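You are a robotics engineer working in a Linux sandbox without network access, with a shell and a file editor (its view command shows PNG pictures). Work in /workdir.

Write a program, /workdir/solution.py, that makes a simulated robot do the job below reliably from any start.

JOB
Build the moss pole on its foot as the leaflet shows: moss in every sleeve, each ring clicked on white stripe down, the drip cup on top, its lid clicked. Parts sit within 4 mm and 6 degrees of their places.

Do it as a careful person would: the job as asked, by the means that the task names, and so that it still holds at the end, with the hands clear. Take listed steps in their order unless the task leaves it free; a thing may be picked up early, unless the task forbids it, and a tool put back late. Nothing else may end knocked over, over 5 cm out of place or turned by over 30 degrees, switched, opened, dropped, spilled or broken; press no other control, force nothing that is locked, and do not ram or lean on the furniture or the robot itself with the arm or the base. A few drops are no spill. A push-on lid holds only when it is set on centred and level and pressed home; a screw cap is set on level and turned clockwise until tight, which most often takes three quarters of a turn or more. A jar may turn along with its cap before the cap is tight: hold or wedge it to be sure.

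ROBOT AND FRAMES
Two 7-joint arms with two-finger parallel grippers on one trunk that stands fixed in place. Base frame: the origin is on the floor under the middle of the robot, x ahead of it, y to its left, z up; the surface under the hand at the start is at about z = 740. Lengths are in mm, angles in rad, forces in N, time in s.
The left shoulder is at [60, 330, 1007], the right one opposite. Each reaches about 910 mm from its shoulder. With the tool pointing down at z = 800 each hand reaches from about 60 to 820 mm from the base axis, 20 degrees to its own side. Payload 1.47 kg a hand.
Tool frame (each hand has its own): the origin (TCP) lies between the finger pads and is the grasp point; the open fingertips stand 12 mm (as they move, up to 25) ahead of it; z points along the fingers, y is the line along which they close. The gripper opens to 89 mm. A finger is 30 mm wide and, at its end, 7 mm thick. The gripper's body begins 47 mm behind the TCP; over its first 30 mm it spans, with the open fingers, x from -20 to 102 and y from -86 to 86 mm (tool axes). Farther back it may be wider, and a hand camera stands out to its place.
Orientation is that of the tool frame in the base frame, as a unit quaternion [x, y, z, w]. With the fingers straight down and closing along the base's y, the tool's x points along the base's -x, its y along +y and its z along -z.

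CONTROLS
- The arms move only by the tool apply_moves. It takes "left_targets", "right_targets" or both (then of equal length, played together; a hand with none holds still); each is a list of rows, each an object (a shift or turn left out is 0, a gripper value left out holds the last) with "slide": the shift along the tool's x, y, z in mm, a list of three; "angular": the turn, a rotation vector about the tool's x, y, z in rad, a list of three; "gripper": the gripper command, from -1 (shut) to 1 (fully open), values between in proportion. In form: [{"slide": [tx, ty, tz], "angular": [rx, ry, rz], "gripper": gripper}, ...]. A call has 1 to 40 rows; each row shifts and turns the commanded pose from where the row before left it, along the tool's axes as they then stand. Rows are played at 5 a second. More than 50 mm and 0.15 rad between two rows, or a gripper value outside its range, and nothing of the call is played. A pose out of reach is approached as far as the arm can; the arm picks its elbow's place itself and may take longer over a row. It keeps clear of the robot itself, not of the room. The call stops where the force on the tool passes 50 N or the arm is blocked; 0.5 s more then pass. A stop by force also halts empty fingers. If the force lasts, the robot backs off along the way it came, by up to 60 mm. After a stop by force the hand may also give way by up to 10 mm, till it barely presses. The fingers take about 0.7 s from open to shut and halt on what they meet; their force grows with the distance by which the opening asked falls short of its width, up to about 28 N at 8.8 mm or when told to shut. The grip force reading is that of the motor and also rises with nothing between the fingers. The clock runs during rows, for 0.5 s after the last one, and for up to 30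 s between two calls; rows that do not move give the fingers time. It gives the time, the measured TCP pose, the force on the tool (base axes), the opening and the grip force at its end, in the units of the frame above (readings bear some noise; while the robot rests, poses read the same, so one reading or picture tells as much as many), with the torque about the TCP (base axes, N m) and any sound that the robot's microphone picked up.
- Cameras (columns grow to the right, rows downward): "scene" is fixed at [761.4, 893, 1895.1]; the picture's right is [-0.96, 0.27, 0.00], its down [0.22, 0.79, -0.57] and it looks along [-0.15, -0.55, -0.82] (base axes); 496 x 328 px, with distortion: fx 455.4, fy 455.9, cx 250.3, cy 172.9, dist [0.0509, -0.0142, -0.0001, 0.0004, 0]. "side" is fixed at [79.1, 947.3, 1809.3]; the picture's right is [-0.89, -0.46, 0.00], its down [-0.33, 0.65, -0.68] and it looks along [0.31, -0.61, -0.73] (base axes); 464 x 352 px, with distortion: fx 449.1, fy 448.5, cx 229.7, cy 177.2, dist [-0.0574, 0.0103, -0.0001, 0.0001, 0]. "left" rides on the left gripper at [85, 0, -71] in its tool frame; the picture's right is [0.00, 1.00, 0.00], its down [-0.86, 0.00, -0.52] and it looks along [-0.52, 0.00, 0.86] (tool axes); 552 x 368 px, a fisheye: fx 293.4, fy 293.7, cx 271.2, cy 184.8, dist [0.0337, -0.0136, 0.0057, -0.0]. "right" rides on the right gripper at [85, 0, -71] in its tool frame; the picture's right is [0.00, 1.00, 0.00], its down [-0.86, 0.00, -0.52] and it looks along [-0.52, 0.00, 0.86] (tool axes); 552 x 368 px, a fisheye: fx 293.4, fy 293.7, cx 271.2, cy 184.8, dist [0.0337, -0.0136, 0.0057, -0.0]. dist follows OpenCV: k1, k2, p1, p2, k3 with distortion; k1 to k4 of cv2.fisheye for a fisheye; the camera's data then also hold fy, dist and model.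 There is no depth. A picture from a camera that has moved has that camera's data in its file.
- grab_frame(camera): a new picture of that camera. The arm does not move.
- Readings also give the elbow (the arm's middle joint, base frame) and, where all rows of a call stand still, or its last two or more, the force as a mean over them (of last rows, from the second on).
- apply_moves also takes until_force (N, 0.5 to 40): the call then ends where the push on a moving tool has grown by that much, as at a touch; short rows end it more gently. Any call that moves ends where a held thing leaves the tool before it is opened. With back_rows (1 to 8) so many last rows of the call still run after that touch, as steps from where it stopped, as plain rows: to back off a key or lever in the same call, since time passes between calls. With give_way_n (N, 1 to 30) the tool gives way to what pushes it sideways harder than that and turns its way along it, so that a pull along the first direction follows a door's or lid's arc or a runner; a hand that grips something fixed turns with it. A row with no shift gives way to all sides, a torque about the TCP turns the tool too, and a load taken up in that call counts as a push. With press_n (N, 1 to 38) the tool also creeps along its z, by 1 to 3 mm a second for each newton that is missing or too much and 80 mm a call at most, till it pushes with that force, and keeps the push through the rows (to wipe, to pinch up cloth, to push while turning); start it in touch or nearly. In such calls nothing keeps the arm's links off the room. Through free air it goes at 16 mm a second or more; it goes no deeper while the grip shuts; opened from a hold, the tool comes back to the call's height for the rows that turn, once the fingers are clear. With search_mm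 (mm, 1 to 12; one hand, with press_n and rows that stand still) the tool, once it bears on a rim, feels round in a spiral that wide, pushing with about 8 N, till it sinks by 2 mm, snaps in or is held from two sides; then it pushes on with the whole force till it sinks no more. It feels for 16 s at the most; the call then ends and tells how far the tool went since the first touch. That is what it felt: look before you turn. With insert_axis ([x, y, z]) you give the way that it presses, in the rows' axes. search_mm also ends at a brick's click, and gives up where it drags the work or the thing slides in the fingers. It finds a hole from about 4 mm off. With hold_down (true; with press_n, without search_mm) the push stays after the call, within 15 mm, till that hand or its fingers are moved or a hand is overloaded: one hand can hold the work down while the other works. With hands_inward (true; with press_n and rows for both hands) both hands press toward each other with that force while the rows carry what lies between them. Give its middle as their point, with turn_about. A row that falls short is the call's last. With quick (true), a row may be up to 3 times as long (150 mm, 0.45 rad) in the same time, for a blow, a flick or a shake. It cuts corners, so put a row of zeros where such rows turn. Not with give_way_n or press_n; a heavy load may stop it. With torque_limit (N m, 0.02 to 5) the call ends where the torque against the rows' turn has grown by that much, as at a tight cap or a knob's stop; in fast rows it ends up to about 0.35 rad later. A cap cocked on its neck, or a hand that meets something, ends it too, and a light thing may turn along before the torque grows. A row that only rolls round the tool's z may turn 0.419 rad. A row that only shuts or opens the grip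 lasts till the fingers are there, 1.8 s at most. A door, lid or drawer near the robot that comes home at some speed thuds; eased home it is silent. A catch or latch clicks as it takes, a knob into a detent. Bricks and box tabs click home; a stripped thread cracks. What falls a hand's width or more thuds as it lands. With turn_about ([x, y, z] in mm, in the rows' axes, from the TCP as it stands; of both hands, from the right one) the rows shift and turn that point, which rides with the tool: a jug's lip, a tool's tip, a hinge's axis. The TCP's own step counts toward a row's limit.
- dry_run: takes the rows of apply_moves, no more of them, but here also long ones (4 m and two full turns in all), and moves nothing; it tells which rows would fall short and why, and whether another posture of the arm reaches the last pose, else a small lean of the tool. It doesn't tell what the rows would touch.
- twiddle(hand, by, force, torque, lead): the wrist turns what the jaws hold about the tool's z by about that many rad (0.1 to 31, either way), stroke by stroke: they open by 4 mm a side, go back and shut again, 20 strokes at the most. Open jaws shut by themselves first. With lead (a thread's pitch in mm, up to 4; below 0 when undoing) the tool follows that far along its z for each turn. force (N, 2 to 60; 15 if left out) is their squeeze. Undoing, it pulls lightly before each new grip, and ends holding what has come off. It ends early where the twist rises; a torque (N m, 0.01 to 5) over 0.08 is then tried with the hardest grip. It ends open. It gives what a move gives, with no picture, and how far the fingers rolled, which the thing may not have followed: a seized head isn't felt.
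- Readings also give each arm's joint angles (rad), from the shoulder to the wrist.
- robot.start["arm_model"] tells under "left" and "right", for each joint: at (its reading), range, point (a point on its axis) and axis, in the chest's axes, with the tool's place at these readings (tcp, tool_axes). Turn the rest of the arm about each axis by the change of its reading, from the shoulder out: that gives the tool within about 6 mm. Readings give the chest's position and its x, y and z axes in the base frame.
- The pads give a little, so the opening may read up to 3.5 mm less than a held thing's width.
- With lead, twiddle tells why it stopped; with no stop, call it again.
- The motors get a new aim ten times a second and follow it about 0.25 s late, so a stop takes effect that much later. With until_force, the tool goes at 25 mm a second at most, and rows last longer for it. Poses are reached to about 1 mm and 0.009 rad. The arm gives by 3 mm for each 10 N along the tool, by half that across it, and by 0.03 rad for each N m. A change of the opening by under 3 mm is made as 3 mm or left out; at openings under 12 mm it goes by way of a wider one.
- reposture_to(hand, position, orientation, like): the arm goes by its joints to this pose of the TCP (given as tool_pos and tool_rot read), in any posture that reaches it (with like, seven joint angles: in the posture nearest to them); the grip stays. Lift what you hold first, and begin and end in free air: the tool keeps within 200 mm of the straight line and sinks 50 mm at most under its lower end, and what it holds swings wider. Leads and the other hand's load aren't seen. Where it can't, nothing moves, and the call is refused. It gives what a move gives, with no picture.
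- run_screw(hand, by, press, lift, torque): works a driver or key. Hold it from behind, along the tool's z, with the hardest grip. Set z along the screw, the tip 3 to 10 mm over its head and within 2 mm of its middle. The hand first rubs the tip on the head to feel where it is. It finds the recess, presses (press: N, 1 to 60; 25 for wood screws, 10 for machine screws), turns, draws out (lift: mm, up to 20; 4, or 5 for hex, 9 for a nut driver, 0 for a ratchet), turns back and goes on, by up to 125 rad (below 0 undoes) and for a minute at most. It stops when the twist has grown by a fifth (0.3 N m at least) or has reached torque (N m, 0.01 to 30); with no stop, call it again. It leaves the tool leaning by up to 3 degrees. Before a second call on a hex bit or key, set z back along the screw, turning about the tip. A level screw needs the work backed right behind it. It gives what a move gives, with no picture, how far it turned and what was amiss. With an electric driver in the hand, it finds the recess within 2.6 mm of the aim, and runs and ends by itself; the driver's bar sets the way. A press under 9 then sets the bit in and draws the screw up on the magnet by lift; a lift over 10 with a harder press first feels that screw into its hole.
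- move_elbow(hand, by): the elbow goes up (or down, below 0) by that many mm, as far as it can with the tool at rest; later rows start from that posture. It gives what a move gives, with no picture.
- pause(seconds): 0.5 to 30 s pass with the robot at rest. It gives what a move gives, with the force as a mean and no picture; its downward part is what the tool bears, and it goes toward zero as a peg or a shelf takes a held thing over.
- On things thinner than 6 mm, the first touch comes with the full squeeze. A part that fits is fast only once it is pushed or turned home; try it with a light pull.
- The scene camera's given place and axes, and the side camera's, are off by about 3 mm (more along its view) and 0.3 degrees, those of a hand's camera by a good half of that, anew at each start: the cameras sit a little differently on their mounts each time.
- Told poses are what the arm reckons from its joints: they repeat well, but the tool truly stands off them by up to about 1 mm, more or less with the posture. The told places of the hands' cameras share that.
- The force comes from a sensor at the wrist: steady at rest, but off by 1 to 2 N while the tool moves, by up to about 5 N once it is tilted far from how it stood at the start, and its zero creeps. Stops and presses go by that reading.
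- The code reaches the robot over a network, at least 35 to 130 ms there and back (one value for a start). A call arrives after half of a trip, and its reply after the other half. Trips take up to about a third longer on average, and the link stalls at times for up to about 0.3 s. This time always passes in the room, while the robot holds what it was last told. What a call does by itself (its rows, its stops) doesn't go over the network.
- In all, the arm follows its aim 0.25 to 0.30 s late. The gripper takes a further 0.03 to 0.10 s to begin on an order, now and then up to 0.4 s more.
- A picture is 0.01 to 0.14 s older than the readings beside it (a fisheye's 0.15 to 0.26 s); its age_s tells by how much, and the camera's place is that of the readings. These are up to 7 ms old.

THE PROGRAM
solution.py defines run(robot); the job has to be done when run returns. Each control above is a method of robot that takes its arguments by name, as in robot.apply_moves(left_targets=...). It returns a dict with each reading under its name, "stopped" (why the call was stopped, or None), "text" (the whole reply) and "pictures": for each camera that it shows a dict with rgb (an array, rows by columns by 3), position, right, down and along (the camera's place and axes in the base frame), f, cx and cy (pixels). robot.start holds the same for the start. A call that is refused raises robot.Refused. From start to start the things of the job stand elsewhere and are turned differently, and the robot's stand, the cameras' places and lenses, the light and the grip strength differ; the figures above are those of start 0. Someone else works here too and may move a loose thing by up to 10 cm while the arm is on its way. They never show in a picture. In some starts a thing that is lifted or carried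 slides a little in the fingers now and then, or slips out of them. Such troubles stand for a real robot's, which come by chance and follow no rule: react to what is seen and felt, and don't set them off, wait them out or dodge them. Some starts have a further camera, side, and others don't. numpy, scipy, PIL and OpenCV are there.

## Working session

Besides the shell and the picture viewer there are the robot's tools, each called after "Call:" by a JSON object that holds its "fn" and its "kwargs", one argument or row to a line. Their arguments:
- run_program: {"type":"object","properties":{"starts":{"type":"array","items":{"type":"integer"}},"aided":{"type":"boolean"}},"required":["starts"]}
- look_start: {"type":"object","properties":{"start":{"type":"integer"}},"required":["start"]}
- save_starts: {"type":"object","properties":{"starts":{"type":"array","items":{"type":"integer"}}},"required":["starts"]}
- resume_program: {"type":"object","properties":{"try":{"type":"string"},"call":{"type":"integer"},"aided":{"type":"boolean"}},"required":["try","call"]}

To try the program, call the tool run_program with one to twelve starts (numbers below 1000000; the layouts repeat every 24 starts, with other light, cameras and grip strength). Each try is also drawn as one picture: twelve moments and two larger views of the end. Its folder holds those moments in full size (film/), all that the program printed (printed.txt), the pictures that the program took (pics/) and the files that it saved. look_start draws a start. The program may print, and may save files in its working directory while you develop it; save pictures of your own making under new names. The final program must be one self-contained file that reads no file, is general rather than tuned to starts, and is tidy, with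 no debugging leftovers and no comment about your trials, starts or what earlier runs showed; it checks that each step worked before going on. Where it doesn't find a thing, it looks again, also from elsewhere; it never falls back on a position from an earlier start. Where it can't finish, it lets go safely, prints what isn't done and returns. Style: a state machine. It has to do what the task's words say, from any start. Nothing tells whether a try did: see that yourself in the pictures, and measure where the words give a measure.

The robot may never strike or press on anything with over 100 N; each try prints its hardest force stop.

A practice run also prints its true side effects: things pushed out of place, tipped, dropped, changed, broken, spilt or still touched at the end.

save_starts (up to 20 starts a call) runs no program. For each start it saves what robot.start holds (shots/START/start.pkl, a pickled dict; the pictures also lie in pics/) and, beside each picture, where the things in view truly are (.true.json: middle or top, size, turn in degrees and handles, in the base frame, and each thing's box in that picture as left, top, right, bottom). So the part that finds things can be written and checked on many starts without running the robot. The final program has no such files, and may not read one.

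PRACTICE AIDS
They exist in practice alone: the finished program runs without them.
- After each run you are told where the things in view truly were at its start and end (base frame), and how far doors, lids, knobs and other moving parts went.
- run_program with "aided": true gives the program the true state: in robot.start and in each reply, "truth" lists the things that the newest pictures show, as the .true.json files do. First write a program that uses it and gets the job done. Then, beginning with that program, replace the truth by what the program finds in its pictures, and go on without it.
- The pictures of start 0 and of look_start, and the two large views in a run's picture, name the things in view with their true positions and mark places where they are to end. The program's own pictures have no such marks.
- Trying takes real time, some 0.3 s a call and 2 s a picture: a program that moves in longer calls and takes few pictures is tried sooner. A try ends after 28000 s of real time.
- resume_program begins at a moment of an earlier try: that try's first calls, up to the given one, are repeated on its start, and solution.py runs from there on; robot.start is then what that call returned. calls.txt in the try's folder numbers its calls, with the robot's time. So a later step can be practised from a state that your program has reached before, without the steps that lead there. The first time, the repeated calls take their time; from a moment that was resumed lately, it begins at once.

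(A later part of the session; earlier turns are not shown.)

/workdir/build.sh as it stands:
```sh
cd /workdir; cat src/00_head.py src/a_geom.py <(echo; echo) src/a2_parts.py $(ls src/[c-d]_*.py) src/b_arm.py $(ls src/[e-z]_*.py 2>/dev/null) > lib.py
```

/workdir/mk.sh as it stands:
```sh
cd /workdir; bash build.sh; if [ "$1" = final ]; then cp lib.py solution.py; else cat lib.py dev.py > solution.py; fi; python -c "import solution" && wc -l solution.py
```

```bash
cd /workdir; cat src/f_plan*; cat dev.py
```

```text
# --------------------------------------------------------------------------------------------
# Planning
# --------------------------------------------------------------------------------------------

LEAST_GAP = 5.0
CAMERA = np.array([85.0, 0.0, -71.0])
LOOK_GAP = 25.0  # between the held part and the pole while both are looked at
LOOK_ANGLE = 0.22  # between the fingers' direction and the camera's line to the pole then
CLEAR_HEIGHT = BOARD_Z + 110  # above all loose parts
STRAIGHT_TILTS = (-0.2, 0.0, 0.2, 0.4)  # of the fingers against a part's axis, to put it on the pole
RELAY_TILTS = (-1.05, -0.8, -0.55, -0.4, *STRAIGHT_TILTS, 0.55, 0.8, 1.05)  # to stand it up elsewhere
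OVER_TILTS = (-2.6, -2.35, -2.1, 2.1, 2.35, 2.6)  # to lay down one that is the wrong way up
YAWS = np.linspace(0, 2 * np.pi, 24, endpoint=False)


def gripper_balls(opening):
    """Balls (x, y, z, radius) that stand for the gripper in the tool frame; fingers are points."""
    half, tip = opening / 2, fingertip(opening)
    balls = [(90, 0, -79, 25), (55, 0, -105, 20), (-42, 0, -90, 23), (-42, 0, -108, 23),
             (0, 0, -64, 23), (0, 0, -165, 45), (0, 0, -205, 45), (0, 0, -250, 48)]
    for side in (-1, 1):
        balls += [(x, side * (half + y), tip - z, 0)
                  for x in (-15, 15) for y, z in ((0, 0), (7, 0), (13, 8), (13, 26), (15, 42))]
        balls += [(0, side * (half + 7), tip, 0), (0, side * (half + 13), tip - 17, 0),
                  (0, side * (half + 12), tip - 54, 17), (0, side * (half + 26), tip - 76, 21),
                  (0, side * 34, -64, 24), (0, side * 27, -100, 32), (0, side * 20, -135, 38)]
    return np.array(balls, float)


def load_balls(held):
    """Balls that stand for a held part in the tool frame."""
    if held is None:
        return np.zeros((0, 4))
    return np.array([(*held.at(share * held.kind.height), held.kind.radius) for share in (0.25, 0.5, 0.75)])


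def all_placed(frames, points):
    return np.einsum("kab,nb->kna", frames[:, :3, :3], points) + frames[:, None, :3, 3]


def arm_balls(arm, postures, opening, held=None):
    """Centres (for each posture) and radii of balls that stand for an arm.

    There are five for the upper arm, four for the elbow and five for the forearm; then the tool's.
    """
    links, points = arm.links(postures), arm.points
    upper = points[1] + np.linspace(0, 1, 5)[:, None] * (points[2] - points[1])
    back = arm.axes[4] * np.dot(points[3] - points[4], arm.axes[4])
    elbow = (points[3] + np.outer([0, 0, 0.6, 1], points[4] + 0.85 * back - points[3])
             + np.outer([0, 85, 60, 0], arm.outward * arm.axes[3]))
    fore = (points[4] + np.outer([0.65, 0.45, 0.25, 0, 0], back)
            + np.outer([0, 40, 72, 72, 0], arm.outward * arm.axes[5]))
    tool = np.vstack([gripper_balls(opening), load_balls(held)])
    centres = [all_placed(links[:, 1], upper), all_placed(links[:, 3], elbow), all_placed(links[:, 4], fore),
               all_placed(links[:, 6] @ arm.tool, tool[:, :3])]
    radii = [[70] * 5, [90, 72, 70, 68], [62, 58, 52, 66, 66], tool[:, 3]]
    return np.concatenate(centres, 1), np.concatenate(radii)


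def travel_time(starts, ends):
    return 0.9 + 1.1 * np.abs(ends - starts).max(-1)


def carry_time(starts, ends):
    """With a load, the wrist cannot turn over, and the shoulder had better not."""
    crossings = starts * ends < 0
    return np.where(crossings[..., 5], np.inf, travel_time(starts, ends) + crossings[..., 1])


def crowding(gap):
    """The seconds that it is worth to avoid so narrow a gap."""
    return np.where(gap < LEAST_GAP, np.inf, 8 * ramp(gap, 22, LEAST_GAP) ** 2)


def from_the_side(tilt):
    return abs(tilt) > max(STRAIGHT_TILTS)


def grasp_width(kind, tilt):
    return 2 * kind.radius if from_the_side(tilt) else kind.width


def finger_opening(width):
    return min(width + 26.0, FULL_OPENING)


def raised(tools, heights):
    result = tools.copy()
    result[:, 2, 3] += heights
    return result


def kept_above(tools, width, level):
    """The tool poses, raised where the fingers would come too near a level at work on that width."""
    points = np.vstack([gripper_balls(opening)[:, :3] for opening in (width, finger_opening(width))])
    return raised(tools, np.maximum(level + 2.5 - all_placed(tools, points)[..., 2].min(1), 0))


@dataclass
class Stops:
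    """Ways to work at one place: the tool poses there, postures to come in from, and their costs."""

    tools: np.ndarray
    postures: np.ndarray
    costs: np.ndarray


@dataclass
class Plan:
    """Which hand takes which part how, and whether only to put it down again elsewhere."""

    cost: float
    hand: Hand
    part: Part
    grasp: np.ndarray
    width: float
    posture: np.ndarray
    relay: bool

    def grasp_of(self, part):
        """The same grasp for the part as it now stands."""
        change = turn_onto(self.part.axis, part.axis)
        return pose(part.middle - change @ self.part.middle, change) @ self.grasp


class Planner:
    """Chooses grasps, postures and ways that keep clear of the scene and of the robot itself."""

    def __init__(self, scene, hands):
        self.scene, self.hands = scene, hands
        self.mishaps = []  # the hands and tool poses at which the present step has gone wrong
        self.parked = {hand: self.viewpoint(hand, 270, 570, 1180) for hand in hands}

    @staticmethod
    def viewpoint(hand, x, y, z=1130):
        """A posture from which the hand's camera looks down at the table; y counts to its side."""
        side = hand.arm.outward
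        goal = pose([x, side * y, z], pointing_down(-side * 0.35, -0.26))
        return hand.arm.solve(goal[None], np.array([80.0]), np.array([False]))[0][0]

    def other(self, hand):
        return next(other for other in self.hands if other is not hand)

    def room_gaps(self, centres, radii, ignore=()):
        """For each set of balls, the least gap to the parts, the table and the leaflet."""
        board, heights = self.scene.board, centres[..., 2]
        floor = np.where(board.outside(centres) < radii + 4, BOARD_Z, TABLE_Z)
        gaps = [heights - floor + np.where(radii == 0, 3 * (heights - floor), 0),
                self.scene.leaflet_distance(centres), 720 - np.abs(centres[..., 1])]
        gaps += [part.distance(centres) for part in self.scene.parts if part not in ignore]
        return np.min(np.min(gaps, axis=0) - radii, axis=1)

    def gaps(self, hand, postures, opening, held=None, ignore=(), other_parked=True):
        """For each posture, the least gap between this arm and anything else."""
        centres, radii = arm_balls(hand.arm, postures, opening, held)
        other = self.other(hand)
        other_posture = self.parked[other] if other_parked else other.joints
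        other_centres, other_radii = arm_balls(other.arm, other_posture[None], FULL_OPENING)
        columns = [arm.shoulder - drop * UP for arm in (hand.arm, other.arm) for drop in range(70, 400, 55)]
        fixed = np.vstack([other_centres[0, other_radii > 20], columns])
        fixed_radii = np.concatenate([other_radii[other_radii > 20] + 20, np.full(len(columns), 75)])
        far = (np.arange(len(radii)) >= 9) & (radii > 0)
        to_fixed = np.linalg.norm(centres[:, far, None] - fixed, axis=3) - fixed_radii - radii[far, None]
        to_self = np.linalg.norm(centres[:, 13:, None] - centres[:, None, :5], axis=3) - 70 - radii[13:, None]
        return np.min([self.room_gaps(centres[:, 3:], radii[3:], ignore),
                       to_fixed.min((1, 2)), to_self.min((1, 2))], axis=0)

    def wariness(self, hand, tools):
        """The seconds that it is worth not to try again as before: with this hand, from these poses."""
        costs = np.zeros(len(tools))
        for tool in (tool for other, tool in self.mishaps if other is hand):
            near = np.linalg.norm(tools[:, :2, 3] - tool[:2, 3], axis=1) < 70
            costs += 1.5 + 8 * (near & (tools[:, :3, 0] @ tool[:3, 0] > 0.8))
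        return costs

    def stops(self, hand, entries, tools, openings, ignore, held=None):
        """All postures from which the tool can slide from an entry pose to its working pose.

        The first opening is that at the entry; the fingers pass through the others at work.
        """
        free = np.all([self.room_gaps(all_placed(tools, balls[:, :3]), balls[:, 3], ignore) > LEAST_GAP
                       for balls in map(gripper_balls, openings[1:])], axis=0)
        index, elbow, over = (a.ravel() for a in np.meshgrid(np.flatnonzero(free), (80, 170, -80), (0, 1)))
        if len(index) == 0:
            return None
        postures, usable = hand.arm.solve(entries[index], elbow, over > 0)
        if not usable.any():
            return None
        index, postures, costs = index[usable], postures[usable], (3.0 * over + 0.5 * (elbow != 80))[usable]
        gap, now = self.gaps(hand, postures, openings[0], held), postures
        above = raised(tools, entries[:, 2, 3] - tools[:, 2, 3])
        for goals in (above, (above + tools) / 2, tools):
            now, usable = hand.arm.follow(now, goals[index])
            gap = np.min([gap] + [self.gaps(hand, now, opening, None, ignore) for opening in openings[1:]], 0)
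            costs = costs + np.where(usable, 0.0, np.inf)
        costs += crowding(gap) + hand.arm.strain(postures) + hand.arm.strain(now)
        costs += self.wariness(hand, entries[index])
        usable = np.isfinite(costs)
        return Stops(tools[index][usable], postures[usable], costs[usable]) if usable.any() else None

    @staticmethod
    def grasps(part, tilt):
        """Tool poses all round a part, with the fingers leaning by the tilt against its axis."""
        kind = part.kind
        level = across(part.axis)[0]
        own_axes = np.column_stack([np.cross(level, part.axis), level, part.axis])
        axes = np.array([own_axes @ pointing_down(yaw, tilt) for yaw in YAWS])
        axes = axes[axes[:, 2, 2] < -0.45]
        if from_the_side(tilt):
            point, depth = part.at(kind.waist), 9.0
        else:
            point, depth = part.at(kind.finger_floor + 15 * abs(np.sin(tilt))), 0.0
        ahead = fingertip(grasp_width(kind, tilt)) - depth
        return np.array([pose(point - ahead * a[:, 2], a) for a in axes])

    @staticmethod
    def hover_heights(tools):
        """How far above a grasp the hand comes in."""
        return np.maximum(CLEAR_HEIGHT + 20 - tools[..., 2, 3], 60.0)

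    def pick_stops(self, hand, part, tilt):
        tools, width = self.grasps(part, tilt), grasp_width(part.kind, tilt)
        if len(tools) == 0:
            return None
        if from_the_side(tilt):
            tools = kept_above(tools, width, part.lowest)
        openings = FULL_OPENING, finger_opening(width), width
        return self.stops(hand, raised(tools, self.hover_heights(tools)), tools, openings, [part])

    @staticmethod
    def tools_for(held, place, axes):
        """The tool poses with these axes that bring a held part's middle to that of a place."""
        return np.array([pose(place.middle - a @ held.middle, a) for a in axes])

    @staticmethod
    def turned_axes(held, lean):
        """Tool axes for all yaws that give a held part this lean, with the fingers mostly down."""
        axis = pointing_down() @ held.axis
        wanted = np.array([np.copysign(np.sin(lean), axis[0]), 0.0, np.cos(lean)])
        return np.array([turn(UP, yaw) @ turn_onto(axis, wanted) @ pointing_down() for yaw in YAWS])

    @staticmethod
    def look_offset(held):
        """From where a held part is seated to where it and the pole's top are both in view."""
        sight = np.array([-np.sin(LOOK_ANGLE), 0.0, np.cos(LOOK_ANGLE)])
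        rim = held.at(-LOOK_GAP)
        seen = CAMERA + sight * np.dot(rim - CAMERA, held.axis) / np.dot(sight, held.axis)
        return held.at(held.kind.sink) - seen

    def pole_stops(self, hand, held):
        """Ways to put a held part on the pole."""
        kind, offset = held.kind, self.look_offset(held)
        tools = self.tools_for(held, self.scene.next_place(), self.turned_axes(held, 0.0))
        entries = np.array([shifted(tool, tool[:3, :3] @ offset) for tool in tools])
        openings = kind.width, finger_opening(kind.width)
        return self.stops(hand, entries, raised(tools, kind.drop), openings, self.scene.pole, held)

    def free_spots(self, hand, but):
        """Points on the board with room round them, handy for this hand and for the pole's."""
        scene, spots = self.scene, ground_at(BOARD_Z + 20)[::5, ::5].reshape(-1, 3)
        builder = min(self.hands, key=lambda h: np.linalg.norm(h.arm.shoulder - scene.pole[0].base))
        room = np.min([part.distance(spots) for part in scene.parts if part is not but], axis=0)
        costs = np.where((scene.board.outside(spots) < -55) & (room > 55), 0.0, np.inf)
        costs += np.maximum(110 - room, 0) + np.maximum(150 - scene.pole[0].distance(spots), 0)
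        for arm in (hand.arm, builder.arm):
            costs += np.maximum(np.abs(np.linalg.norm((spots - arm.shoulder)[:, :2], axis=1) - 450) - 70, 0)
        chosen = []
        while len(chosen) < 4 and np.isfinite(costs.min()):
            chosen.append(spots[np.argmin(costs)])
            costs[np.linalg.norm(spots - chosen[-1], axis=1) < 90] = np.inf
        return chosen

    def spot_stops(self, hand, held, width, but=None):
        """Ways to put a held part down on the board: upright if the wrist allows, else on its side.

        The lid is put down aslant then, and settles by itself.
        """
        lean = angle_between(held.axis, -UP) - max(RELAY_TILTS)
        lean = 0.0 if lean < 0.3 else lean if held.kind is LID else np.pi / 2
        axes, tools = self.turned_axes(held, lean), []
        for spot in self.free_spots(hand, but):
            place = held.centred(spot, axes[0] @ held.axis).resting(BOARD_Z)
            tools += list(self.tools_for(held, place, axes))
        if not tools:
            return None
        tools, openings = kept_above(np.array(tools), width, BOARD_Z), (width, finger_opening(width), width)
        return self.stops(hand, raised(tools, CLEAR_HEIGHT - BOARD_Z), tools, openings, [but], held)

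    def plans(self, parts, tilts, relay):
        """The best plan for each hand, part and tilt that has one."""
        for hand in self.hands:
            for tilt in tilts:
                drops = None
                for part in parts:
                    picks, width = self.pick_stops(hand, part, tilt), grasp_width(part.kind, tilt)
                    if picks is None:
                        continue
                    held = part.moved(np.linalg.inv(picks.tools[0]))
                    if relay:
                        drops = self.spot_stops(hand, held, width, part)
                    else:
                        drops = drops or self.pole_stops(hand, held)
                    if drops is None:
                        continue
                    onward = (carry_time(picks.postures[:, None], drops.postures) + drops.costs).min(1)
                    costs = picks.costs + travel_time(hand.joints, picks.postures) + onward
                    costs += 8 * np.abs(picks.tools[:, 2, 1]) + 8 * hand.dazzle
                    costs += 0 if relay else (35 if part.kind.clicks else 10) * abs(tilt)
                    costs += np.linalg.norm(part.base - self.scene.pole[0].base) / 60
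                    best = np.argmin(costs)
                    if np.isfinite(costs[best]):
                        yield Plan(costs[best], hand, part, picks.tools[best], width,
                                   picks.postures[best], relay)

    def choices(self):
        """Plans for the next step, best first: straight to the pole, by way of the board, or
        clearing a neighbour away."""
        wanted = [part for part in self.scene.loose if part.kind is self.scene.steps_left[0]]
        neighbours = [other for other in self.scene.loose if other not in wanted
                      and any(other.distance(part.middle) < 70 for part in wanted)]
        upright = [part for part in wanted if part.lean < 0.8]
        toppled = [part for part in wanted if part.lean > 1.9]
        for parts, tilts, relay in ((upright, STRAIGHT_TILTS, False), (wanted, RELAY_TILTS, True),
                                    (toppled, OVER_TILTS, True), (neighbours, RELAY_TILTS, True)):
            yield from sorted(self.plans(parts, tilts, relay), key=lambda plan: plan.cost)

    def can_slide(self, hand, goal, opening, ignore):
        """Whether the tool gets to a pose in a straight line, clear of everything but the ignored."""
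        postures, start = hand.joints[None], hand.tool[:3, 3]
        for share in (0.3, 0.6, 0.8, 1.0):
            step = pose(start + share * (goal[:3, 3] - start), goal[:3, :3])
            postures, usable = hand.arm.follow(postures, step[None], steps=6, margin=0.03)
            if not usable[0] or self.gaps(hand, postures, opening, None, ignore, other_parked=False)[0] < 1:
                return False
        return True

    def way_gaps(self, hand, starts, ends):
        """The least gap on each straight way of the joints; negative where it swings too wide."""
        shares = np.linspace(0, 1, 21)[:, None]
        postures = (starts[:, None] + shares * (ends - starts)[:, None]).reshape(-1, 7)
        gaps = self.gaps(hand, postures, hand.opening, hand.held, other_parked=False).reshape(-1, 21)
        path = hand.arm.tools(postures)[:, :3, 3].reshape(-1, 21, 3)
        swing = np.linalg.norm(path - path[:, :1] - shares * (path[:, -1:] - path[:, :1]), axis=2).max(1)
        sink = np.minimum(path[:, 0, 2], path[:, -1, 2]) - path[..., 2].min(1)
        near_ends = np.minimum(gaps[:, :1] + 120 * shares.T, gaps[:, -1:] + 120 * (1 - shares.T))
        return np.where((swing < 180) & (sink < 40), (gaps - np.minimum(near_ends, 25)).min(1) + 3, -1.0)

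    def ways(self, hand, goal):
        """Lists of postures that lead to the goal with room to spare, quickest first."""
        start = hand.joints
        if self.gaps(hand, goal[None], hand.opening, hand.held, other_parked=False)[0] < 0:
            return
        if self.way_gaps(hand, start[None], goal[None])[0] > 0:
            yield [goal]
        middles = start + np.array([0, 0.25, 0.5, 0.75, 1])[:, None] * (goal - start)
        tools = hand.arm.tools(middles)
        outward = unit((tools[:, :3, 3] - hand.arm.shoulder) * [1, 1, 0])
        vias = [self.parked[hand][None]]
        for lift in (0, 60, 130, 210, 300):
            for spread in (0, -110, 110):
                goals = raised(tools, lift)
                goals[:, :3, 3] += spread * outward
                postures, usable = hand.arm.follow(middles, goals, steps=10)
                vias.append(postures[usable])
        vias = np.vstack(vias)
        vias = vias[(self.gaps(hand, vias, hand.opening, hand.held, other_parked=False) > 25)
                    & (np.isfinite(carry_time(start, vias)) | (hand.held is None))]
        if len(vias) == 0:
            return
        firsts = self.way_gaps(hand, np.tile(start, (len(vias), 1)), vias) > 0
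        lasts = self.way_gaps(hand, vias, np.tile(goal, (len(vias), 1))) > 0
        pairs = [(a, b) for a in np.flatnonzero(firsts) for b in np.flatnonzero(lasts)]
        pairs.sort(key=lambda p: travel_time(start, vias[p[0]]) + travel_time(vias[p[1]], goal)
                   + (p[0] != p[1]) * travel_time(vias[p[0]], vias[p[1]]))
        for a, b in pairs[:300]:
            if a == b:
                yield [vias[a], goal]
            elif self.way_gaps(hand, vias[[a]], vias[[b]])[0] > 0:
                yield [vias[a], vias[b], goal]




# ---- practice logging (not part of the final program) ----
import pickle as _pk, time as _tm, traceback as _tb
_print=print
def print(*a):
    with open('log.txt','a') as f: _print(*a,file=f)
    if not str(a[0]).startswith(' ') and '->' not in str(a[0]): _print(*a)
_L={'n':0,'clock':0,'truth':None,'force':None}
def _f(v,d=1): return np.round(np.asarray(v,float),d).tolist()
def _p(p): return None if p is None else f"{p.kind.name}{_f(p.middle)}/{np.degrees(p.lean):.0f}"
_read=Hand.read
def _rd(self,reply):
    _read(self,reply); _L['clock']=reply.get('clock',0); _L['force']=reply.get(self.name+'_ft_force')
    ex=[l for l in reply.get('text','').split('\n') if l.startswith('heard') or 'since the first touch' in l]
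    if self.stopped or ex: print(f"      !{_L['clock']} {self.name} at {_f(self.tool[:3,3])} F{_L['force']} w{self.opening}",str(self.stopped).split(':')[-1].split(';')[0][:60],ex)
Hand.read=_rd
class _R:
    def __init__(s,r): s.r=r
    def __getattr__(s,n): return getattr(s.r,n)
    def reposture_to(s,**k):
        try: return s.r.reposture_to(**k)
        except s.r.Refused as e: print('      refused',str(e)[:200]); raise
def run(robot):
    try: Builder(_R(robot)).run()
    except Exception: print(_tb.format_exc())
_sl=Hand.slide
def _sli(self,*legs,**k):
    r=_sl(self,*legs,**k)
    if r and k.get('until_force',0)>20: print(f"      push end {_f(self.tool[:3,3])} F{_L['force']}")
    return r
Hand.slide=_sli
_rep=Hand.reposture
def _rp(self,q):
    ok=_rep(self,q)
    if not ok or np.abs(self.joints-q).max()>.12: print('      reposture',self.name,ok,_f(self.arm.tools(q[None])[0,:3,3],0),_f(q,2),_f(self.joints-q,2))
    return ok
Hand.reposture=_rp
def _hl(self):
    self.rest(); r=self.robot.grab_frame(camera=self.name); _L['pic']=dict(r['pictures'][self.name]); _L['truth']=r.get('truth')
    return View(_L['pic'],self.tool,self.opening,self.correction)
Hand.look=_hl
_look=Builder.look
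def _lk(self,hand):
    v=_look(self,hand); _L['n']+=1; sc=self.scene; o=self.planner.other(hand)
    pp=lambda p:(p.kind.name,p.base,p.axis,p.sunk)
    _pk.dump(dict(pic=_L['pic'],corr=v.correction,truth=_L['truth'],hand=hand.name,tool=hand.tool,opening=hand.opening,blocked=np.packbits(v.blocked),tone=hand.board_tone,joints=hand.joints,other=o.joints,
        held=pp(hand.held) if hand.held else None,loose=[pp(p) for p in sc.loose],pole=[pp(p) for p in sc.pole],board=(sc.board.middle,sc.board.axes),state=_L['state'],open=sc.open_table.astype(np.float16)),open(f"v{_L['n']:03d}.pkl",'wb'))
    return v
Builder.look=_lk
_fit=fit
def fit(*a,**k):
    r=_fit(*a,**k); _L['fits'].append(r); return r
_L['fits']=[]
def _wrap(name):
    f=getattr(Builder,name)
    def g(self):
        _L['state']=name; t=_tm.process_time(); _L['fits']=[]; r=f(self); h=self.hand; sc=self.scene; x=''
        if name=='survey': x=f"board{_f(sc.board.middle)} "+' '.join(_p(p) for p in sc.parts)
        if name=='choose' and r is State.APPROACH: p=self.plan; x=f"{h.name} {_p(p.part)} relay={p.relay} cost{p.cost:.1f} z{_f(p.grasp[:3,2],2)} q{_f(p.posture,1)}"
        if name=='approach': x=_p(self.plan.part)
        if name in('grasp','check') and _L['fits']: x=f"{_p(_L['fits'][0][0])} q{_L['fits'][0][1]:.2f}"
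        if name in('grasp','aim','seat') and h.held: x+=f" held{_f(h.held.base)} tilt{np.degrees(h.held.axis[0]):.1f} w{h.opening} c{h.correction:.1f}"
        if name=='aim' and _L['fits']: x+=f" qh{_L['fits'][0][1]:.2f} n{len(_L['fits'])} rim{_f(self.rim) if self.rim is not None else None} qs{_L['fits'][-1][1]:.2f} seat{_f(self.seat_pose[:3,3]) if self.seat_pose is not None else None}"
        if name=='seat': x+=f" at{_f(h.tool[:3,3])} clicks={h.clicks}"
        print(f"{_L['clock']:6.1f} v{_L['n']} {name}->{r.name if r else None} cpu{_tm.process_time()-t:.1f} {x}")
        return r
    setattr(Builder,name,g)
for _s in State: _wrap(_s.name.lower())
```

```bash
cd /workdir; sleep 240; cat /tmp/sv.txt | tail -70; pgrep -af t_survey
```

```text
0 4.4s worst 1.8 (moss axis [0.04 1.   0.  ])
1 4.0s worst 5.0 
2 3.7s worst 2.3 
3 3.8s worst 4.9 
4 4.0s worst 5.1 (moss axis [-0.04  1.    0.  ])
5 4.4s worst 3.3 
6 3.9s worst 4.6 
7 4.1s worst 2.2 
8 3.7s worst 2.1 
9 4.0s worst 2.4 (moss axis [0. 1. 0.])
10 3.8s worst 3.0 
11 3.9s worst 2.6 
12 3.8s worst 2.6 
13 3.5s worst 4.3 
14 4.5s worst 3.0 (sleeve axis [-0.01  1.    0.  ])
15 3.8s worst 2.2 
16 3.9s worst 2.1 
17 5.2s worst 3.1 
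18 4.4s worst 2.2 
19 6.1s worst 3.0 (sleeve axis [-0.  1.  0.]); (moss axis [0.08 1.   0.  ])
20 3.8s worst 2.2 
21 3.5s worst 3.6 
22 3.9s worst 2.9 
23 3.9s worst 2.1 
```

```bash
cd /workdir; bash mk.sh; cat t_survey.py | head -50
```

```text
2012 solution.py
from dv import *
import os
def views_of(s):
    R=[r for r in glob.glob(f'runs/0*_start{s}') if int(r[5:8]) in (8,9,10)][0]
    st=pickle.load(open(f'shots/{s}/start.pkl','rb'))
    class Rb: start=st
    b=Builder(Rb); taken=list(b.first_views); T={}
    for n in range(1,5):
        d,v,sc,held=load(R,n); taken.append(([h for h in b.hands if h.name==d['hand']][0],v))
        for t in d['truth']: T[(t['name'],tuple(t['centre']))]=t
    return b,taken,list(T.values())
def compare(parts,T,verbose=False):
    TP=[t for t in T if t['name'].split()[-1] in KN]; msg=[]; used=set(); worst=0
    for t in TP:
        k=KN[t['name'].split()[-1]]; c=np.array(t['centre']); cand=[p for p in parts if p.kind is k]
        p=min(cand,key=lambda p:np.linalg.norm(p.middle-c),default=None)
        if p is None or np.linalg.norm(p.middle-c)>15: msg.append(f"MISS {k.name}{c} t{t['tilt']}"); continue
        used.add(id(p)); worst=max(worst,np.linalg.norm(p.middle-c))
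        if abs(np.degrees(p.lean)-t['tilt'])>5: msg.append(f"TILT {k.name}{c} {t['tilt']} vs {np.degrees(p.lean):.0f}")
        if t['tilt']>80: msg.append(f"({k.name} axis {p.axis.round(2)})")
    msg+=[f"FALSE {p.kind.name}{p.middle.round()}/{np.degrees(p.lean):.0f}" for p in parts if id(p) not in used]
    return f"worst {worst:.1f} "+'; '.join(msg)
if __name__=='__main__':
  for s in map(int,sys.argv[1:]) if len(sys.argv)>1 else range(24):
    b,taken,T=views_of(s); scene=b.scene; views=[v for _,v in taken]; t0=time.process_time()
    b.find_table(taken); scene.find_foot(views); scene.find_missing(views)
    pickle.dump(scene.open_table,open(f'shots/{s}/open.pkl','wb'))
    print(s,'%.1fs'%(time.process_time()-t0),compare(scene.parts,T),flush=True)
```

Call:
{"fn": "run_program", "kwargs": {
  "starts": [82,59,58,83,84,85],
  "aided": true
}}

```text
start 82: the program ran to its end; ended at 411 s after 249 calls; force stops 0; side effects: none; picture: runs/041_start82/film.png
truly, at the start (base frame, mm): cast pole foot middle [415.0, 40.0, 763.0], turned -90.0 degrees; black mesh sleeve middle [342.0, -71.0, 791.0], turned 65.0 degrees; pressed moss core middle [346.0, 235.0, 788.0], turned -128.0 degrees; black mesh sleeve middle [317.0, 448.0, 791.0], turned -88.0 degrees; pressed moss core middle [461.0, 204.0, 788.0], turned -154.0 degrees; black mesh sleeve middle [415.0, 372.0, 791.0], turned -57.0 degrees; pressed moss core middle [278.0, 104.0, 788.0], turned -53.0 degrees; white drip cup middle [355.0, -184.0, 774.0], turned -79.0 degrees; green joining ring middle [221.0, 13.0, 763.0], turned 20.0 degrees; green joining ring middle [511.0, -133.0, 763.0], turned -107.0 degrees; green joining ring middle [211.0, -198.0, 762.0], turned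 -106.0 degrees; blue drip lid middle [398.0, -277.0, 762.0], turned -44.0 degrees; moss pole leaflet middle [680.0, -35.0, 873.0], turned -92.0 degrees; moss pole kit board middle [380.0, 40.0, 744.0], turned -90.0 degrees
truly, at the end (base frame, mm): cast pole foot middle [415.0, 40.0, 763.0], turned -90.0 degrees; black mesh sleeve middle [415.0, 40.0, 803.0], turned 82.0 degrees; pressed moss core middle [415.0, 40.0, 891.0], turned -156.0 degrees; black mesh sleeve middle [415.0, 40.0, 979.0], turned -103.0 degrees; pressed moss core middle [415.0, 40.0, 803.0], turned -148.0 degrees; black mesh sleeve middle [415.0, 40.0, 891.0], turned -130.0 degrees; pressed moss core middle [416.0, 40.0, 979.0], turned -48.0 degrees; white drip cup middle [415.0, 41.0, 1050.0], turned -48.0 degrees; green joining ring middle [415.0, 40.0, 1027.0], turned -26.0 degrees; green joining ring middle [415.0, 40.0, 851.0], turned -72.0 degrees; green joining ring middle [415.0, 40.0, 939.0], turned -90.0 degrees; blue drip lid middle [415.0, 41.0, 1082.0], turned 16.0 degrees
solution.py:534: RuntimeWarning: divide by zero encountered in scalar divide
  cosine = (low[0] - normal[1] * (eye[2] - low[1]) / normal[0]) / off
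The moss pole is built.

start 59: the program ran to its end; ended at 392 s after 246 calls; force stops 0; side effects: none; picture: runs/041_start59/film.png
truly, at the start (base frame, mm): cast pole foot middle [377.0, 20.0, 763.0], turned 59.0 degrees; black mesh sleeve middle [271.0, 414.0, 791.0], turned -88.0 degrees; pressed moss core middle [490.0, 322.0, 788.0], turned 103.0 degrees; black mesh sleeve middle [383.0, 444.0, 791.0], turned -107.0 degrees; pressed moss core middle [236.0, 129.0, 788.0], turned 54.0 degrees; black mesh sleeve middle [411.0, 373.0, 791.0], turned -176.0 degrees; pressed moss core middle [254.0, 263.0, 788.0], turned 115.0 degrees; white drip cup middle [233.0, -119.0, 774.0], turned -117.0 degrees; green joining ring middle [222.0, 6.0, 763.0], turned -61.0 degrees; green joining ring middle [489.0, -171.0, 763.0], turned -15.0 degrees; green joining ring middle [266.0, -374.0, 763.0], turned -2.0 degrees; blue drip lid middle [475.0, -260.0, 762.0], turned -123.0 degrees; moss pole kit board middle [386.0, 29.0, 744.0], turned -89.0 degrees; moss pole leaflet middle [751.0, -83.0, 873.0], turned -109.0 degrees
truly, at the end (base frame, mm): cast pole foot middle [377.0, 20.0, 763.0], turned 59.0 degrees; black mesh sleeve middle [378.0, 20.0, 979.0], turned -29.0 degrees; pressed moss core middle [379.0, 19.0, 891.0], turned 29.0 degrees; black mesh sleeve middle [378.0, 20.0, 891.0], turned -108.0 degrees; pressed moss core middle [377.0, 20.0, 803.0], turned 52.0 degrees; black mesh sleeve middle [378.0, 20.0, 803.0], turned 109.0 degrees; pressed moss core middle [378.0, 21.0, 979.0], turned 39.0 degrees; white drip cup middle [378.0, 20.0, 1050.0], turned -118.0 degrees; green joining ring middle [378.0, 20.0, 939.0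], turned -46.0 degrees; green joining ring middle [378.0, 20.0, 851.0], turned 16.0 degrees; green joining ring middle [378.0, 20.0, 1027.0], turned -4.0 degrees; blue drip lid middle [378.0, 20.0, 1082.0], turned -78.0 degrees
solution.py:534: RuntimeWarning: divide by zero encountered in scalar divide
  cosine = (low[0] - normal[1] * (eye[2] - low[1]) / normal[0]) / off
The moss pole is built.

start 58: the program ran to its end; ended at 420 s after 249 calls; force stops 0; side effects: none; picture: runs/041_start58/film.png
truly, at the start (base frame, mm): cast pole foot middle [415.0, 40.0, 763.0], turned -90.0 degrees; black mesh sleeve middle [342.0, -71.0, 791.0], turned 65.0 degrees; pressed moss core middle [346.0, 235.0, 788.0], turned -128.0 degrees; black mesh sleeve middle [317.0, 448.0, 791.0], turned -88.0 degrees; pressed moss core middle [461.0, 204.0, 788.0], turned -154.0 degrees; black mesh sleeve middle [415.0, 372.0, 791.0], turned -57.0 degrees; pressed moss core middle [278.0, 104.0, 788.0], turned -53.0 degrees; white drip cup middle [355.0, -184.0, 774.0], turned -79.0 degrees; green joining ring middle [221.0, 13.0, 763.0], turned 20.0 degrees; green joining ring middle [511.0, -133.0, 763.0], turned -107.0 degrees; green joining ring middle [211.0, -198.0, 762.0], turned -106.0 degrees; blue drip lid middle [398.0, -277.0, 762.0], turned -44.0 degrees; moss pole leaflet middle [680.0, -35.0, 873.0], turned -92.0 degrees; moss pole kit board middle [380.0, 40.0, 744.0], turned -90.0 degrees
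truly, at the end (base frame, mm): cast pole foot middle [415.0, 40.0, 763.0], turned -90.0 degrees; black mesh sleeve middle [415.0, 40.0, 803.0], turned 82.0 degrees; pressed moss core middle [415.0, 41.0, 891.0], turned -143.0 degrees; black mesh sleeve middle [415.0, 40.0, 979.0], turned 167.0 degrees; pressed moss core middle [416.0, 39.0, 803.0], turned -154.0 degrees; black mesh sleeve middle [415.0, 40.0, 891.0], turned -147.0 degrees; pressed moss core middle [415.0, 40.0, 979.0], turned -58.0 degrees; white drip cup middle [416.0, 39.0, 1050.0], turned -4.0 degrees; green joining ring middle [415.0, 40.0, 939.0], turned 64.0 degrees; green joining ring middle [415.0, 40.0, 851.0], turned -93.0 degrees; green joining ring middle [415.0, 40.0, 1027.0], turned -78.0 degrees; blue drip lid middle [416.0, 39.0, 1082.0], turned 47.0 degrees
solution.py:534: RuntimeWarning: divide by zero encountered in scalar divide
  cosine = (low[0] - normal[1] * (eye[2] - low[1]) / normal[0]) / off
The moss pole is built.

start 83: the program ran to its end; ended at 418 s after 258 calls; force stops 0; side effects: none; picture: runs/041_start83/film.png
truly, at the start (base frame, mm): cast pole foot middle [377.0, 20.0, 763.0], turned 59.0 degrees; black mesh sleeve middle [271.0, 414.0, 791.0], turned -88.0 degrees; pressed moss core middle [491.0, 322.0, 788.0], turned 103.0 degrees; black mesh sleeve middle [384.0, 444.0, 791.0], turned -107.0 degrees; pressed moss core middle [236.0, 129.0, 788.0], turned 54.0 degrees; black mesh sleeve middle [411.0, 373.0, 791.0], turned -176.0 degrees; pressed moss core middle [254.0, 263.0, 788.0], turned 115.0 degrees; white drip cup middle [233.0, -120.0, 774.0], turned -117.0 degrees; green joining ring middle [222.0, 5.0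, 763.0], turned -61.0 degrees; green joining ring middle [489.0, -171.0, 763.0], turned -15.0 degrees; green joining ring middle [266.0, -374.0, 763.0], turned -2.0 degrees; blue drip lid middle [475.0, -260.0, 762.0], turned -123.0 degrees; moss pole kit board middle [386.0, 29.0, 744.0], turned -89.0 degrees; moss pole leaflet middle [751.0, -83.0, 873.0], turned -109.0 degrees
truly, at the end (base frame, mm): cast pole foot middle [377.0, 20.0, 763.0], turned 59.0 degrees; black mesh sleeve middle [378.0, 20.0, 979.0], turned -29.0 degrees; pressed moss core middle [378.0, 21.0, 891.0], turned 59.0 degrees; black mesh sleeve middle [378.0, 20.0, 891.0], turned 148.0 degrees; pressed moss core middle [378.0, 20.0, 803.0], turned 36.0 degrees; black mesh sleeve middle [378.0, 20.0, 803.0], turned 125.0 degrees; pressed moss core middle [378.0, 20.0, 979.0], turned 65.0 degrees; white drip cup middle [378.0, 20.0, 1050.0], turned -118.0 degrees; green joining ring middle [378.0, 20.0, 939.0], turned -46.0 degrees; green joining ring middle [378.0, 20.0, 851.0], turned 31.0 degrees; green joining ring middle [378.0, 20.0, 1027.0], turned -3.0 degrees; blue drip lid middle [378.0, 20.0, 1082.0], turned -78.0 degrees
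solution.py:534: RuntimeWarning: divide by zero encountered in scalar divide
  cosine = (low[0] - normal[1] * (eye[2] - low[1]) / normal[0]) / off
The moss pole is built.

start 84: the program ran to its end; ended at 405 s after 250 calls; force stops 0; side effects: none; picture: runs/041_start84/film.png
truly, at the start (base frame, mm): cast pole foot middle [418.0, 39.0, 763.0], turned -89.0 degrees; black mesh sleeve middle [224.0, 57.0, 791.0], turned -69.0 degrees; pressed moss core middle [233.0, 162.0, 788.0], turned -81.0 degrees; black mesh sleeve middle [510.0, 408.0, 791.0], turned -170.0 degrees; pressed moss core middle [277.0, 313.0, 788.0], turned -169.0 degrees; black mesh sleeve middle [416.0, 380.0, 791.0], turned -55.0 degrees; pressed moss core middle [266.0, 387.0, 788.0], turned 33.0 degrees; white drip cup middle [307.0, -145.0, 774.0], turned -42.0 degrees; green joining ring middle [307.0, 153.0, 763.0], turned -78.0 degrees; green joining ring middle [513.0, -101.0, 763.0], turned 45.0 degrees; green joining ring middle [246.0, -383.0, 761.0], turned 176.0 degrees; blue drip lid middle [369.0, -375.0, 762.0], turned 1.0 degrees; moss pole kit board middle [383.0, 39.0, 744.0], turned -89.0 degrees; moss pole leaflet middle [715.0, -79.0, 873.0], turned -104.0 degrees
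truly, at the end (base frame, mm): cast pole foot middle [418.0, 39.0, 763.0], turned -89.0 degrees; black mesh sleeve middle [418.0, 40.0, 803.0], turned -39.0 degrees; pressed moss core middle [419.0, 40.0, 803.0], turned -77.0 degrees; black mesh sleeve middle [418.0, 39.0, 891.0], turned 129.0 degrees; pressed moss core middle [419.0, 38.0, 891.0], turned 161.0 degrees; black mesh sleeve middle [418.0, 39.0, 979.0], turned -41.0 degrees; pressed moss core middle [419.0, 39.0, 979.0], turned -73.0 degrees; white drip cup middle [418.0, 39.0, 1050.0], turned -12.0 degrees; green joining ring middle [418.0, 40.0, 851.0], turned -93.0 degrees; green joining ring middle [418.0, 39.0, 939.0], turned 75.0 degrees; green joining ring middle [418.0, 39.0, 1027.0], turned -34.0 degrees; blue drip lid middle [418.0, 39.0, 1082.0], turned 120.0 degrees
solution.py:534: RuntimeWarning: divide by zero encountered in scalar divide
  cosine = (low[0] - normal[1] * (eye[2] - low[1]) / normal[0]) / off
The moss pole is built.

start 85: the program ran to its end; ended at 387 s after 251 calls; force stops 0; side effects: none; picture: runs/041_start85/film.png
truly, at the start (base frame, mm): cast pole foot middle [415.0, -179.0, 763.0], turned -92.0 degrees; black mesh sleeve middle [261.0, 91.0, 791.0], turned -176.0 degrees; pressed moss core middle [516.0, -201.0, 788.0], turned 79.0 degrees; black mesh sleeve middle [465.0, 88.0, 791.0], turned -75.0 degrees; pressed moss core middle [371.0, 41.0, 788.0], turned -42.0 degrees; black mesh sleeve middle [386.0, 155.0, 791.0], turned 178.0 degrees; pressed moss core middle [526.0, 195.0, 788.0], turned -69.0 degrees; white drip cup middle [421.0, -294.0, 774.0], turned 93.0 degrees; green joining ring middle [219.0, -426.0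, 763.0], turned 120.0 degrees; green joining ring middle [269.0, -107.0, 763.0], turned 2.0 degrees; green joining ring middle [505.0, -380.0, 763.0], turned -58.0 degrees; blue drip lid middle [458.0, -487.0, 762.0], turned -12.0 degrees; moss pole kit board middle [380.0, -178.0, 744.0], turned -92.0 degrees; moss pole leaflet middle [671.0, -348.0, 873.0], turned -90.0 degrees
truly, at the end (base frame, mm): cast pole foot middle [415.0, -179.0, 763.0], turned -92.0 degrees; black mesh sleeve middle [415.0, -179.0, 891.0], turned 126.0 degrees; pressed moss core middle [416.0, -178.0, 803.0], turned 53.0 degrees; black mesh sleeve middle [416.0, -179.0, 803.0], turned -160.0 degrees; pressed moss core middle [414.0, -178.0, 891.0], turned -114.0 degrees; black mesh sleeve middle [416.0, -179.0, 979.0], turned 134.0 degrees; pressed moss core middle [415.0, -179.0, 979.0], turned -169.0 degrees; white drip cup middle [415.0, -179.0, 1050.0], turned 121.0 degrees; green joining ring middle [416.0, -179.0, 1027.0], turned -132.0 degrees; green joining ring middle [416.0, -179.0, 851.0], turned 49.0 degrees; green joining ring middle [415.0, -179.0, 939.0], turned -55.0 degrees; blue drip lid middle [415.0, -179.0, 1082.0], turned 32.0 degrees
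solution.py:534: RuntimeWarning: divide by zero encountered in scalar divide
  cosine = (low[0] - normal[1] * (eye[2] - low[1]) / normal[0]) / off
The moss pole is built.
```

```bash
cd /workdir; sed -n 515,600p solution.py; python t_seat.py 41 99 | tail -30; grep -h "Step" runs/041_*/log.txt
```

```text
    at_rim = points + (eye - points) * (rim - shelf) / (eye[2] - shelf + 1e-6)
    return edge[:, (inward @ eye < 0) & (np.hypot(at_rim[:, 0], at_rim[:, 1]) < 23)]


def rim_of(profile, eye):
    """Points, tangents and outward directions where a convex round solid turns away from the eye."""
    azimuth, off = np.arctan2(eye[1], eye[0]), max(np.hypot(eye[0], eye[1]), 1e-6)
    slants = unit(np.diff(profile, axis=0))
    normals = np.vstack([[0, -1], slants[:, ::-1] * [1, -1], [0, 1]])
    anchors = np.vstack([profile[0], profile])
    points, tangents = [], []
    for index, (radius, height) in enumerate(profile):
        angles = np.linspace(0, 2 * np.pi, int(2 * radius) + 4, endpoint=False)
        facing = [normals[k, 0] * (off * np.cos(angles) - anchors[k, 0])
                  + normals[k, 1] * (eye[2] - anchors[k, 1]) > 0 for k in (index, index + 1)]
        angles = angles[facing[0] != facing[1]] + azimuth
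        points.append(radius * level_directions(angles) + height * UP)
        tangents.append(level_directions(angles + np.pi / 2))
    for low, high, normal in zip(profile[:-1], profile[1:], normals[1:]):
        cosine = (low[0] - normal[1] * (eye[2] - low[1]) / normal[0]) / off
        if abs(cosine) < 1:
            count = int(np.linalg.norm(high - low) / 3) + 1
            shares = (np.arange(count)[:, None] + 0.5) / count
            for angle in azimuth + np.arccos(cosine) * np.array([-1, 1]):
                first, last = (np.array([r * np.cos(angle), r * np.sin(angle), z]) for r, z in (low, high))
                points.append(first + shares * (last - first))
                tangents.append(np.tile(unit(last - first), (count, 1)))
    points, tangents = np.vstack(points), np.vstack(tangents)
    outwards = unit(np.cross(tangents, points - eye))
    away = np.sum(outwards * (points - profile[:, 1].mean() * UP), axis=1, keepdims=True)
    return points, tangents, outwards * np.sign(away)


def robust_step(slopes, offsets, usable, scale, prior_slopes, prior_offsets):
    """A least-squares step towards the edges that were found, paying little heed to strays."""
    step = np.zeros(slopes.shape[1])
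    for _ in range(5):
        weights = usable / (1 + ((offsets - slopes @ step) / scale) ** 2) ** 2 / (2 * scale) ** 2
        step = np.linalg.solve(slopes.T @ (weights[:, None] * slopes) + prior_slopes.T @ prior_slopes,
                               slopes.T @ (weights * offsets) + prior_slopes.T @ prior_offsets)
    return step


def least_contrast(kind):
    return 0.07 if kind is CUP else 0.25


def fit(part, views, others=(), slack=(20, 20, 3, 0.3), reaches=(12, 7, 4, 3, 3)):
    """Moves a part until its outline lies on the edges in the views.

    The slack tells how far off it may be: in x, y and z, and in the direction of its axis; a lying
    part may swing round more. Several views never quite agree, so each may shift by a few pixels too.
    Returns the part and the share of its visible outline that has an edge.
    """
    alike = [other for other in others if other.kind is part.kind]
    hidden = [view.hidden(part, others) | view.parts_mask(alike, grow=2) for view in views]
    start, shifts = part, np.zeros((len(views), 2))
    stiffness = 1 / np.concatenate([slack[:3], [slack[3] + 0.4 * part.lying, slack[3]],
                                    np.full(shifts.size, 1.0 if len(views) > 1 else 0.01)])
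    for reach in reaches:
        sideways = np.array(across(part.axis))
        rows = []
        for index, (view, covered) in enumerate(zip(views, hidden)):
            for points, pixels, normals, hint in view.outline(part, covered):
                offsets, contrast = view.find_edges(hint, pixels + shifts[index], normals, reach)
                moves = list(np.eye(3)) + [np.cross(np.cross(part.axis, side), points - part.middle)
                                           for side in sideways]
                slopes = [np.sum((view.project(points + 0.01 * move) - pixels) * normals, 1) / 0.01
                          for move in moves]
                slopes += [normals * (other == index) for other in range(len(views))]
                rows.append(np.column_stack(slopes + [offsets, contrast > least_contrast(part.kind)]))
        if not rows:
            return start, 0.0
        rows = np.vstack(rows)
        slopes, offsets, usable = rows[:, :-2], rows[:, -2], rows[:, -1]
        back = np.concatenate([start.middle - part.middle, sideways @ start.axis, -shifts.ravel()])
        step = robust_step(slopes, offsets, usable, reach / 3, np.diag(stiffness), stiffness * back)
        part = part.centred(part.middle + step[:3], unit(part.axis + step[3:5] @ sideways))
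        shifts += step[5:].reshape(-1, 2)
    matched = usable * ramp(np.abs(offsets - slopes @ step), 2.4, 0.6)
    return part, float(matched.sum() / max(len(rows), 25))


# --------------------------------------------------------------------------------------------
# What is on the table
# --------------------------------------------------------------------------------------------
[(('cup', False, np.False_), 3), (('cup', True, np.False_), 3), (('lid', False, np.False_), 5), (('lid', True, np.False_), 1), (('moss', False, False), 14), (('moss', True, False), 4), (('ring', False, np.False_), 15), (('ring', True, np.False_), 3), (('sleeve', False, np.False_), 10), (('sleeve', True, np.False_), 8)]
sleeve 0 10 lateral [0.6 1.4 1.5] z [-1.6 -1.5 -0.4  0.8]
sleeve 1 8 lateral [0.6 1.  1.4] z [-1.2 -1.1 -0.2  0.6]
ring 0 15 lateral [0.6 0.9 1.1] z [0.8 0.9 1.5 1.8]
ring 1 3 lateral [0.9 1.3 1.4] z [1.2 1.2 1.4 1.6]
cup 0 3 lateral [0.5 0.7 0.7] z [-0.5 -0.4  0.2  0.4]
cup 1 3 lateral [0.7 0.8 0.8] z [-0.5 -0.4 -0.1 -0. ]
lid 0 5 lateral [0.7 0.8 0.9] z [0.1 0.3 1.  1.4]
lid 1 1 lateral [0.8 0.8 0.8] z [1. 1. 1. 1.]
```

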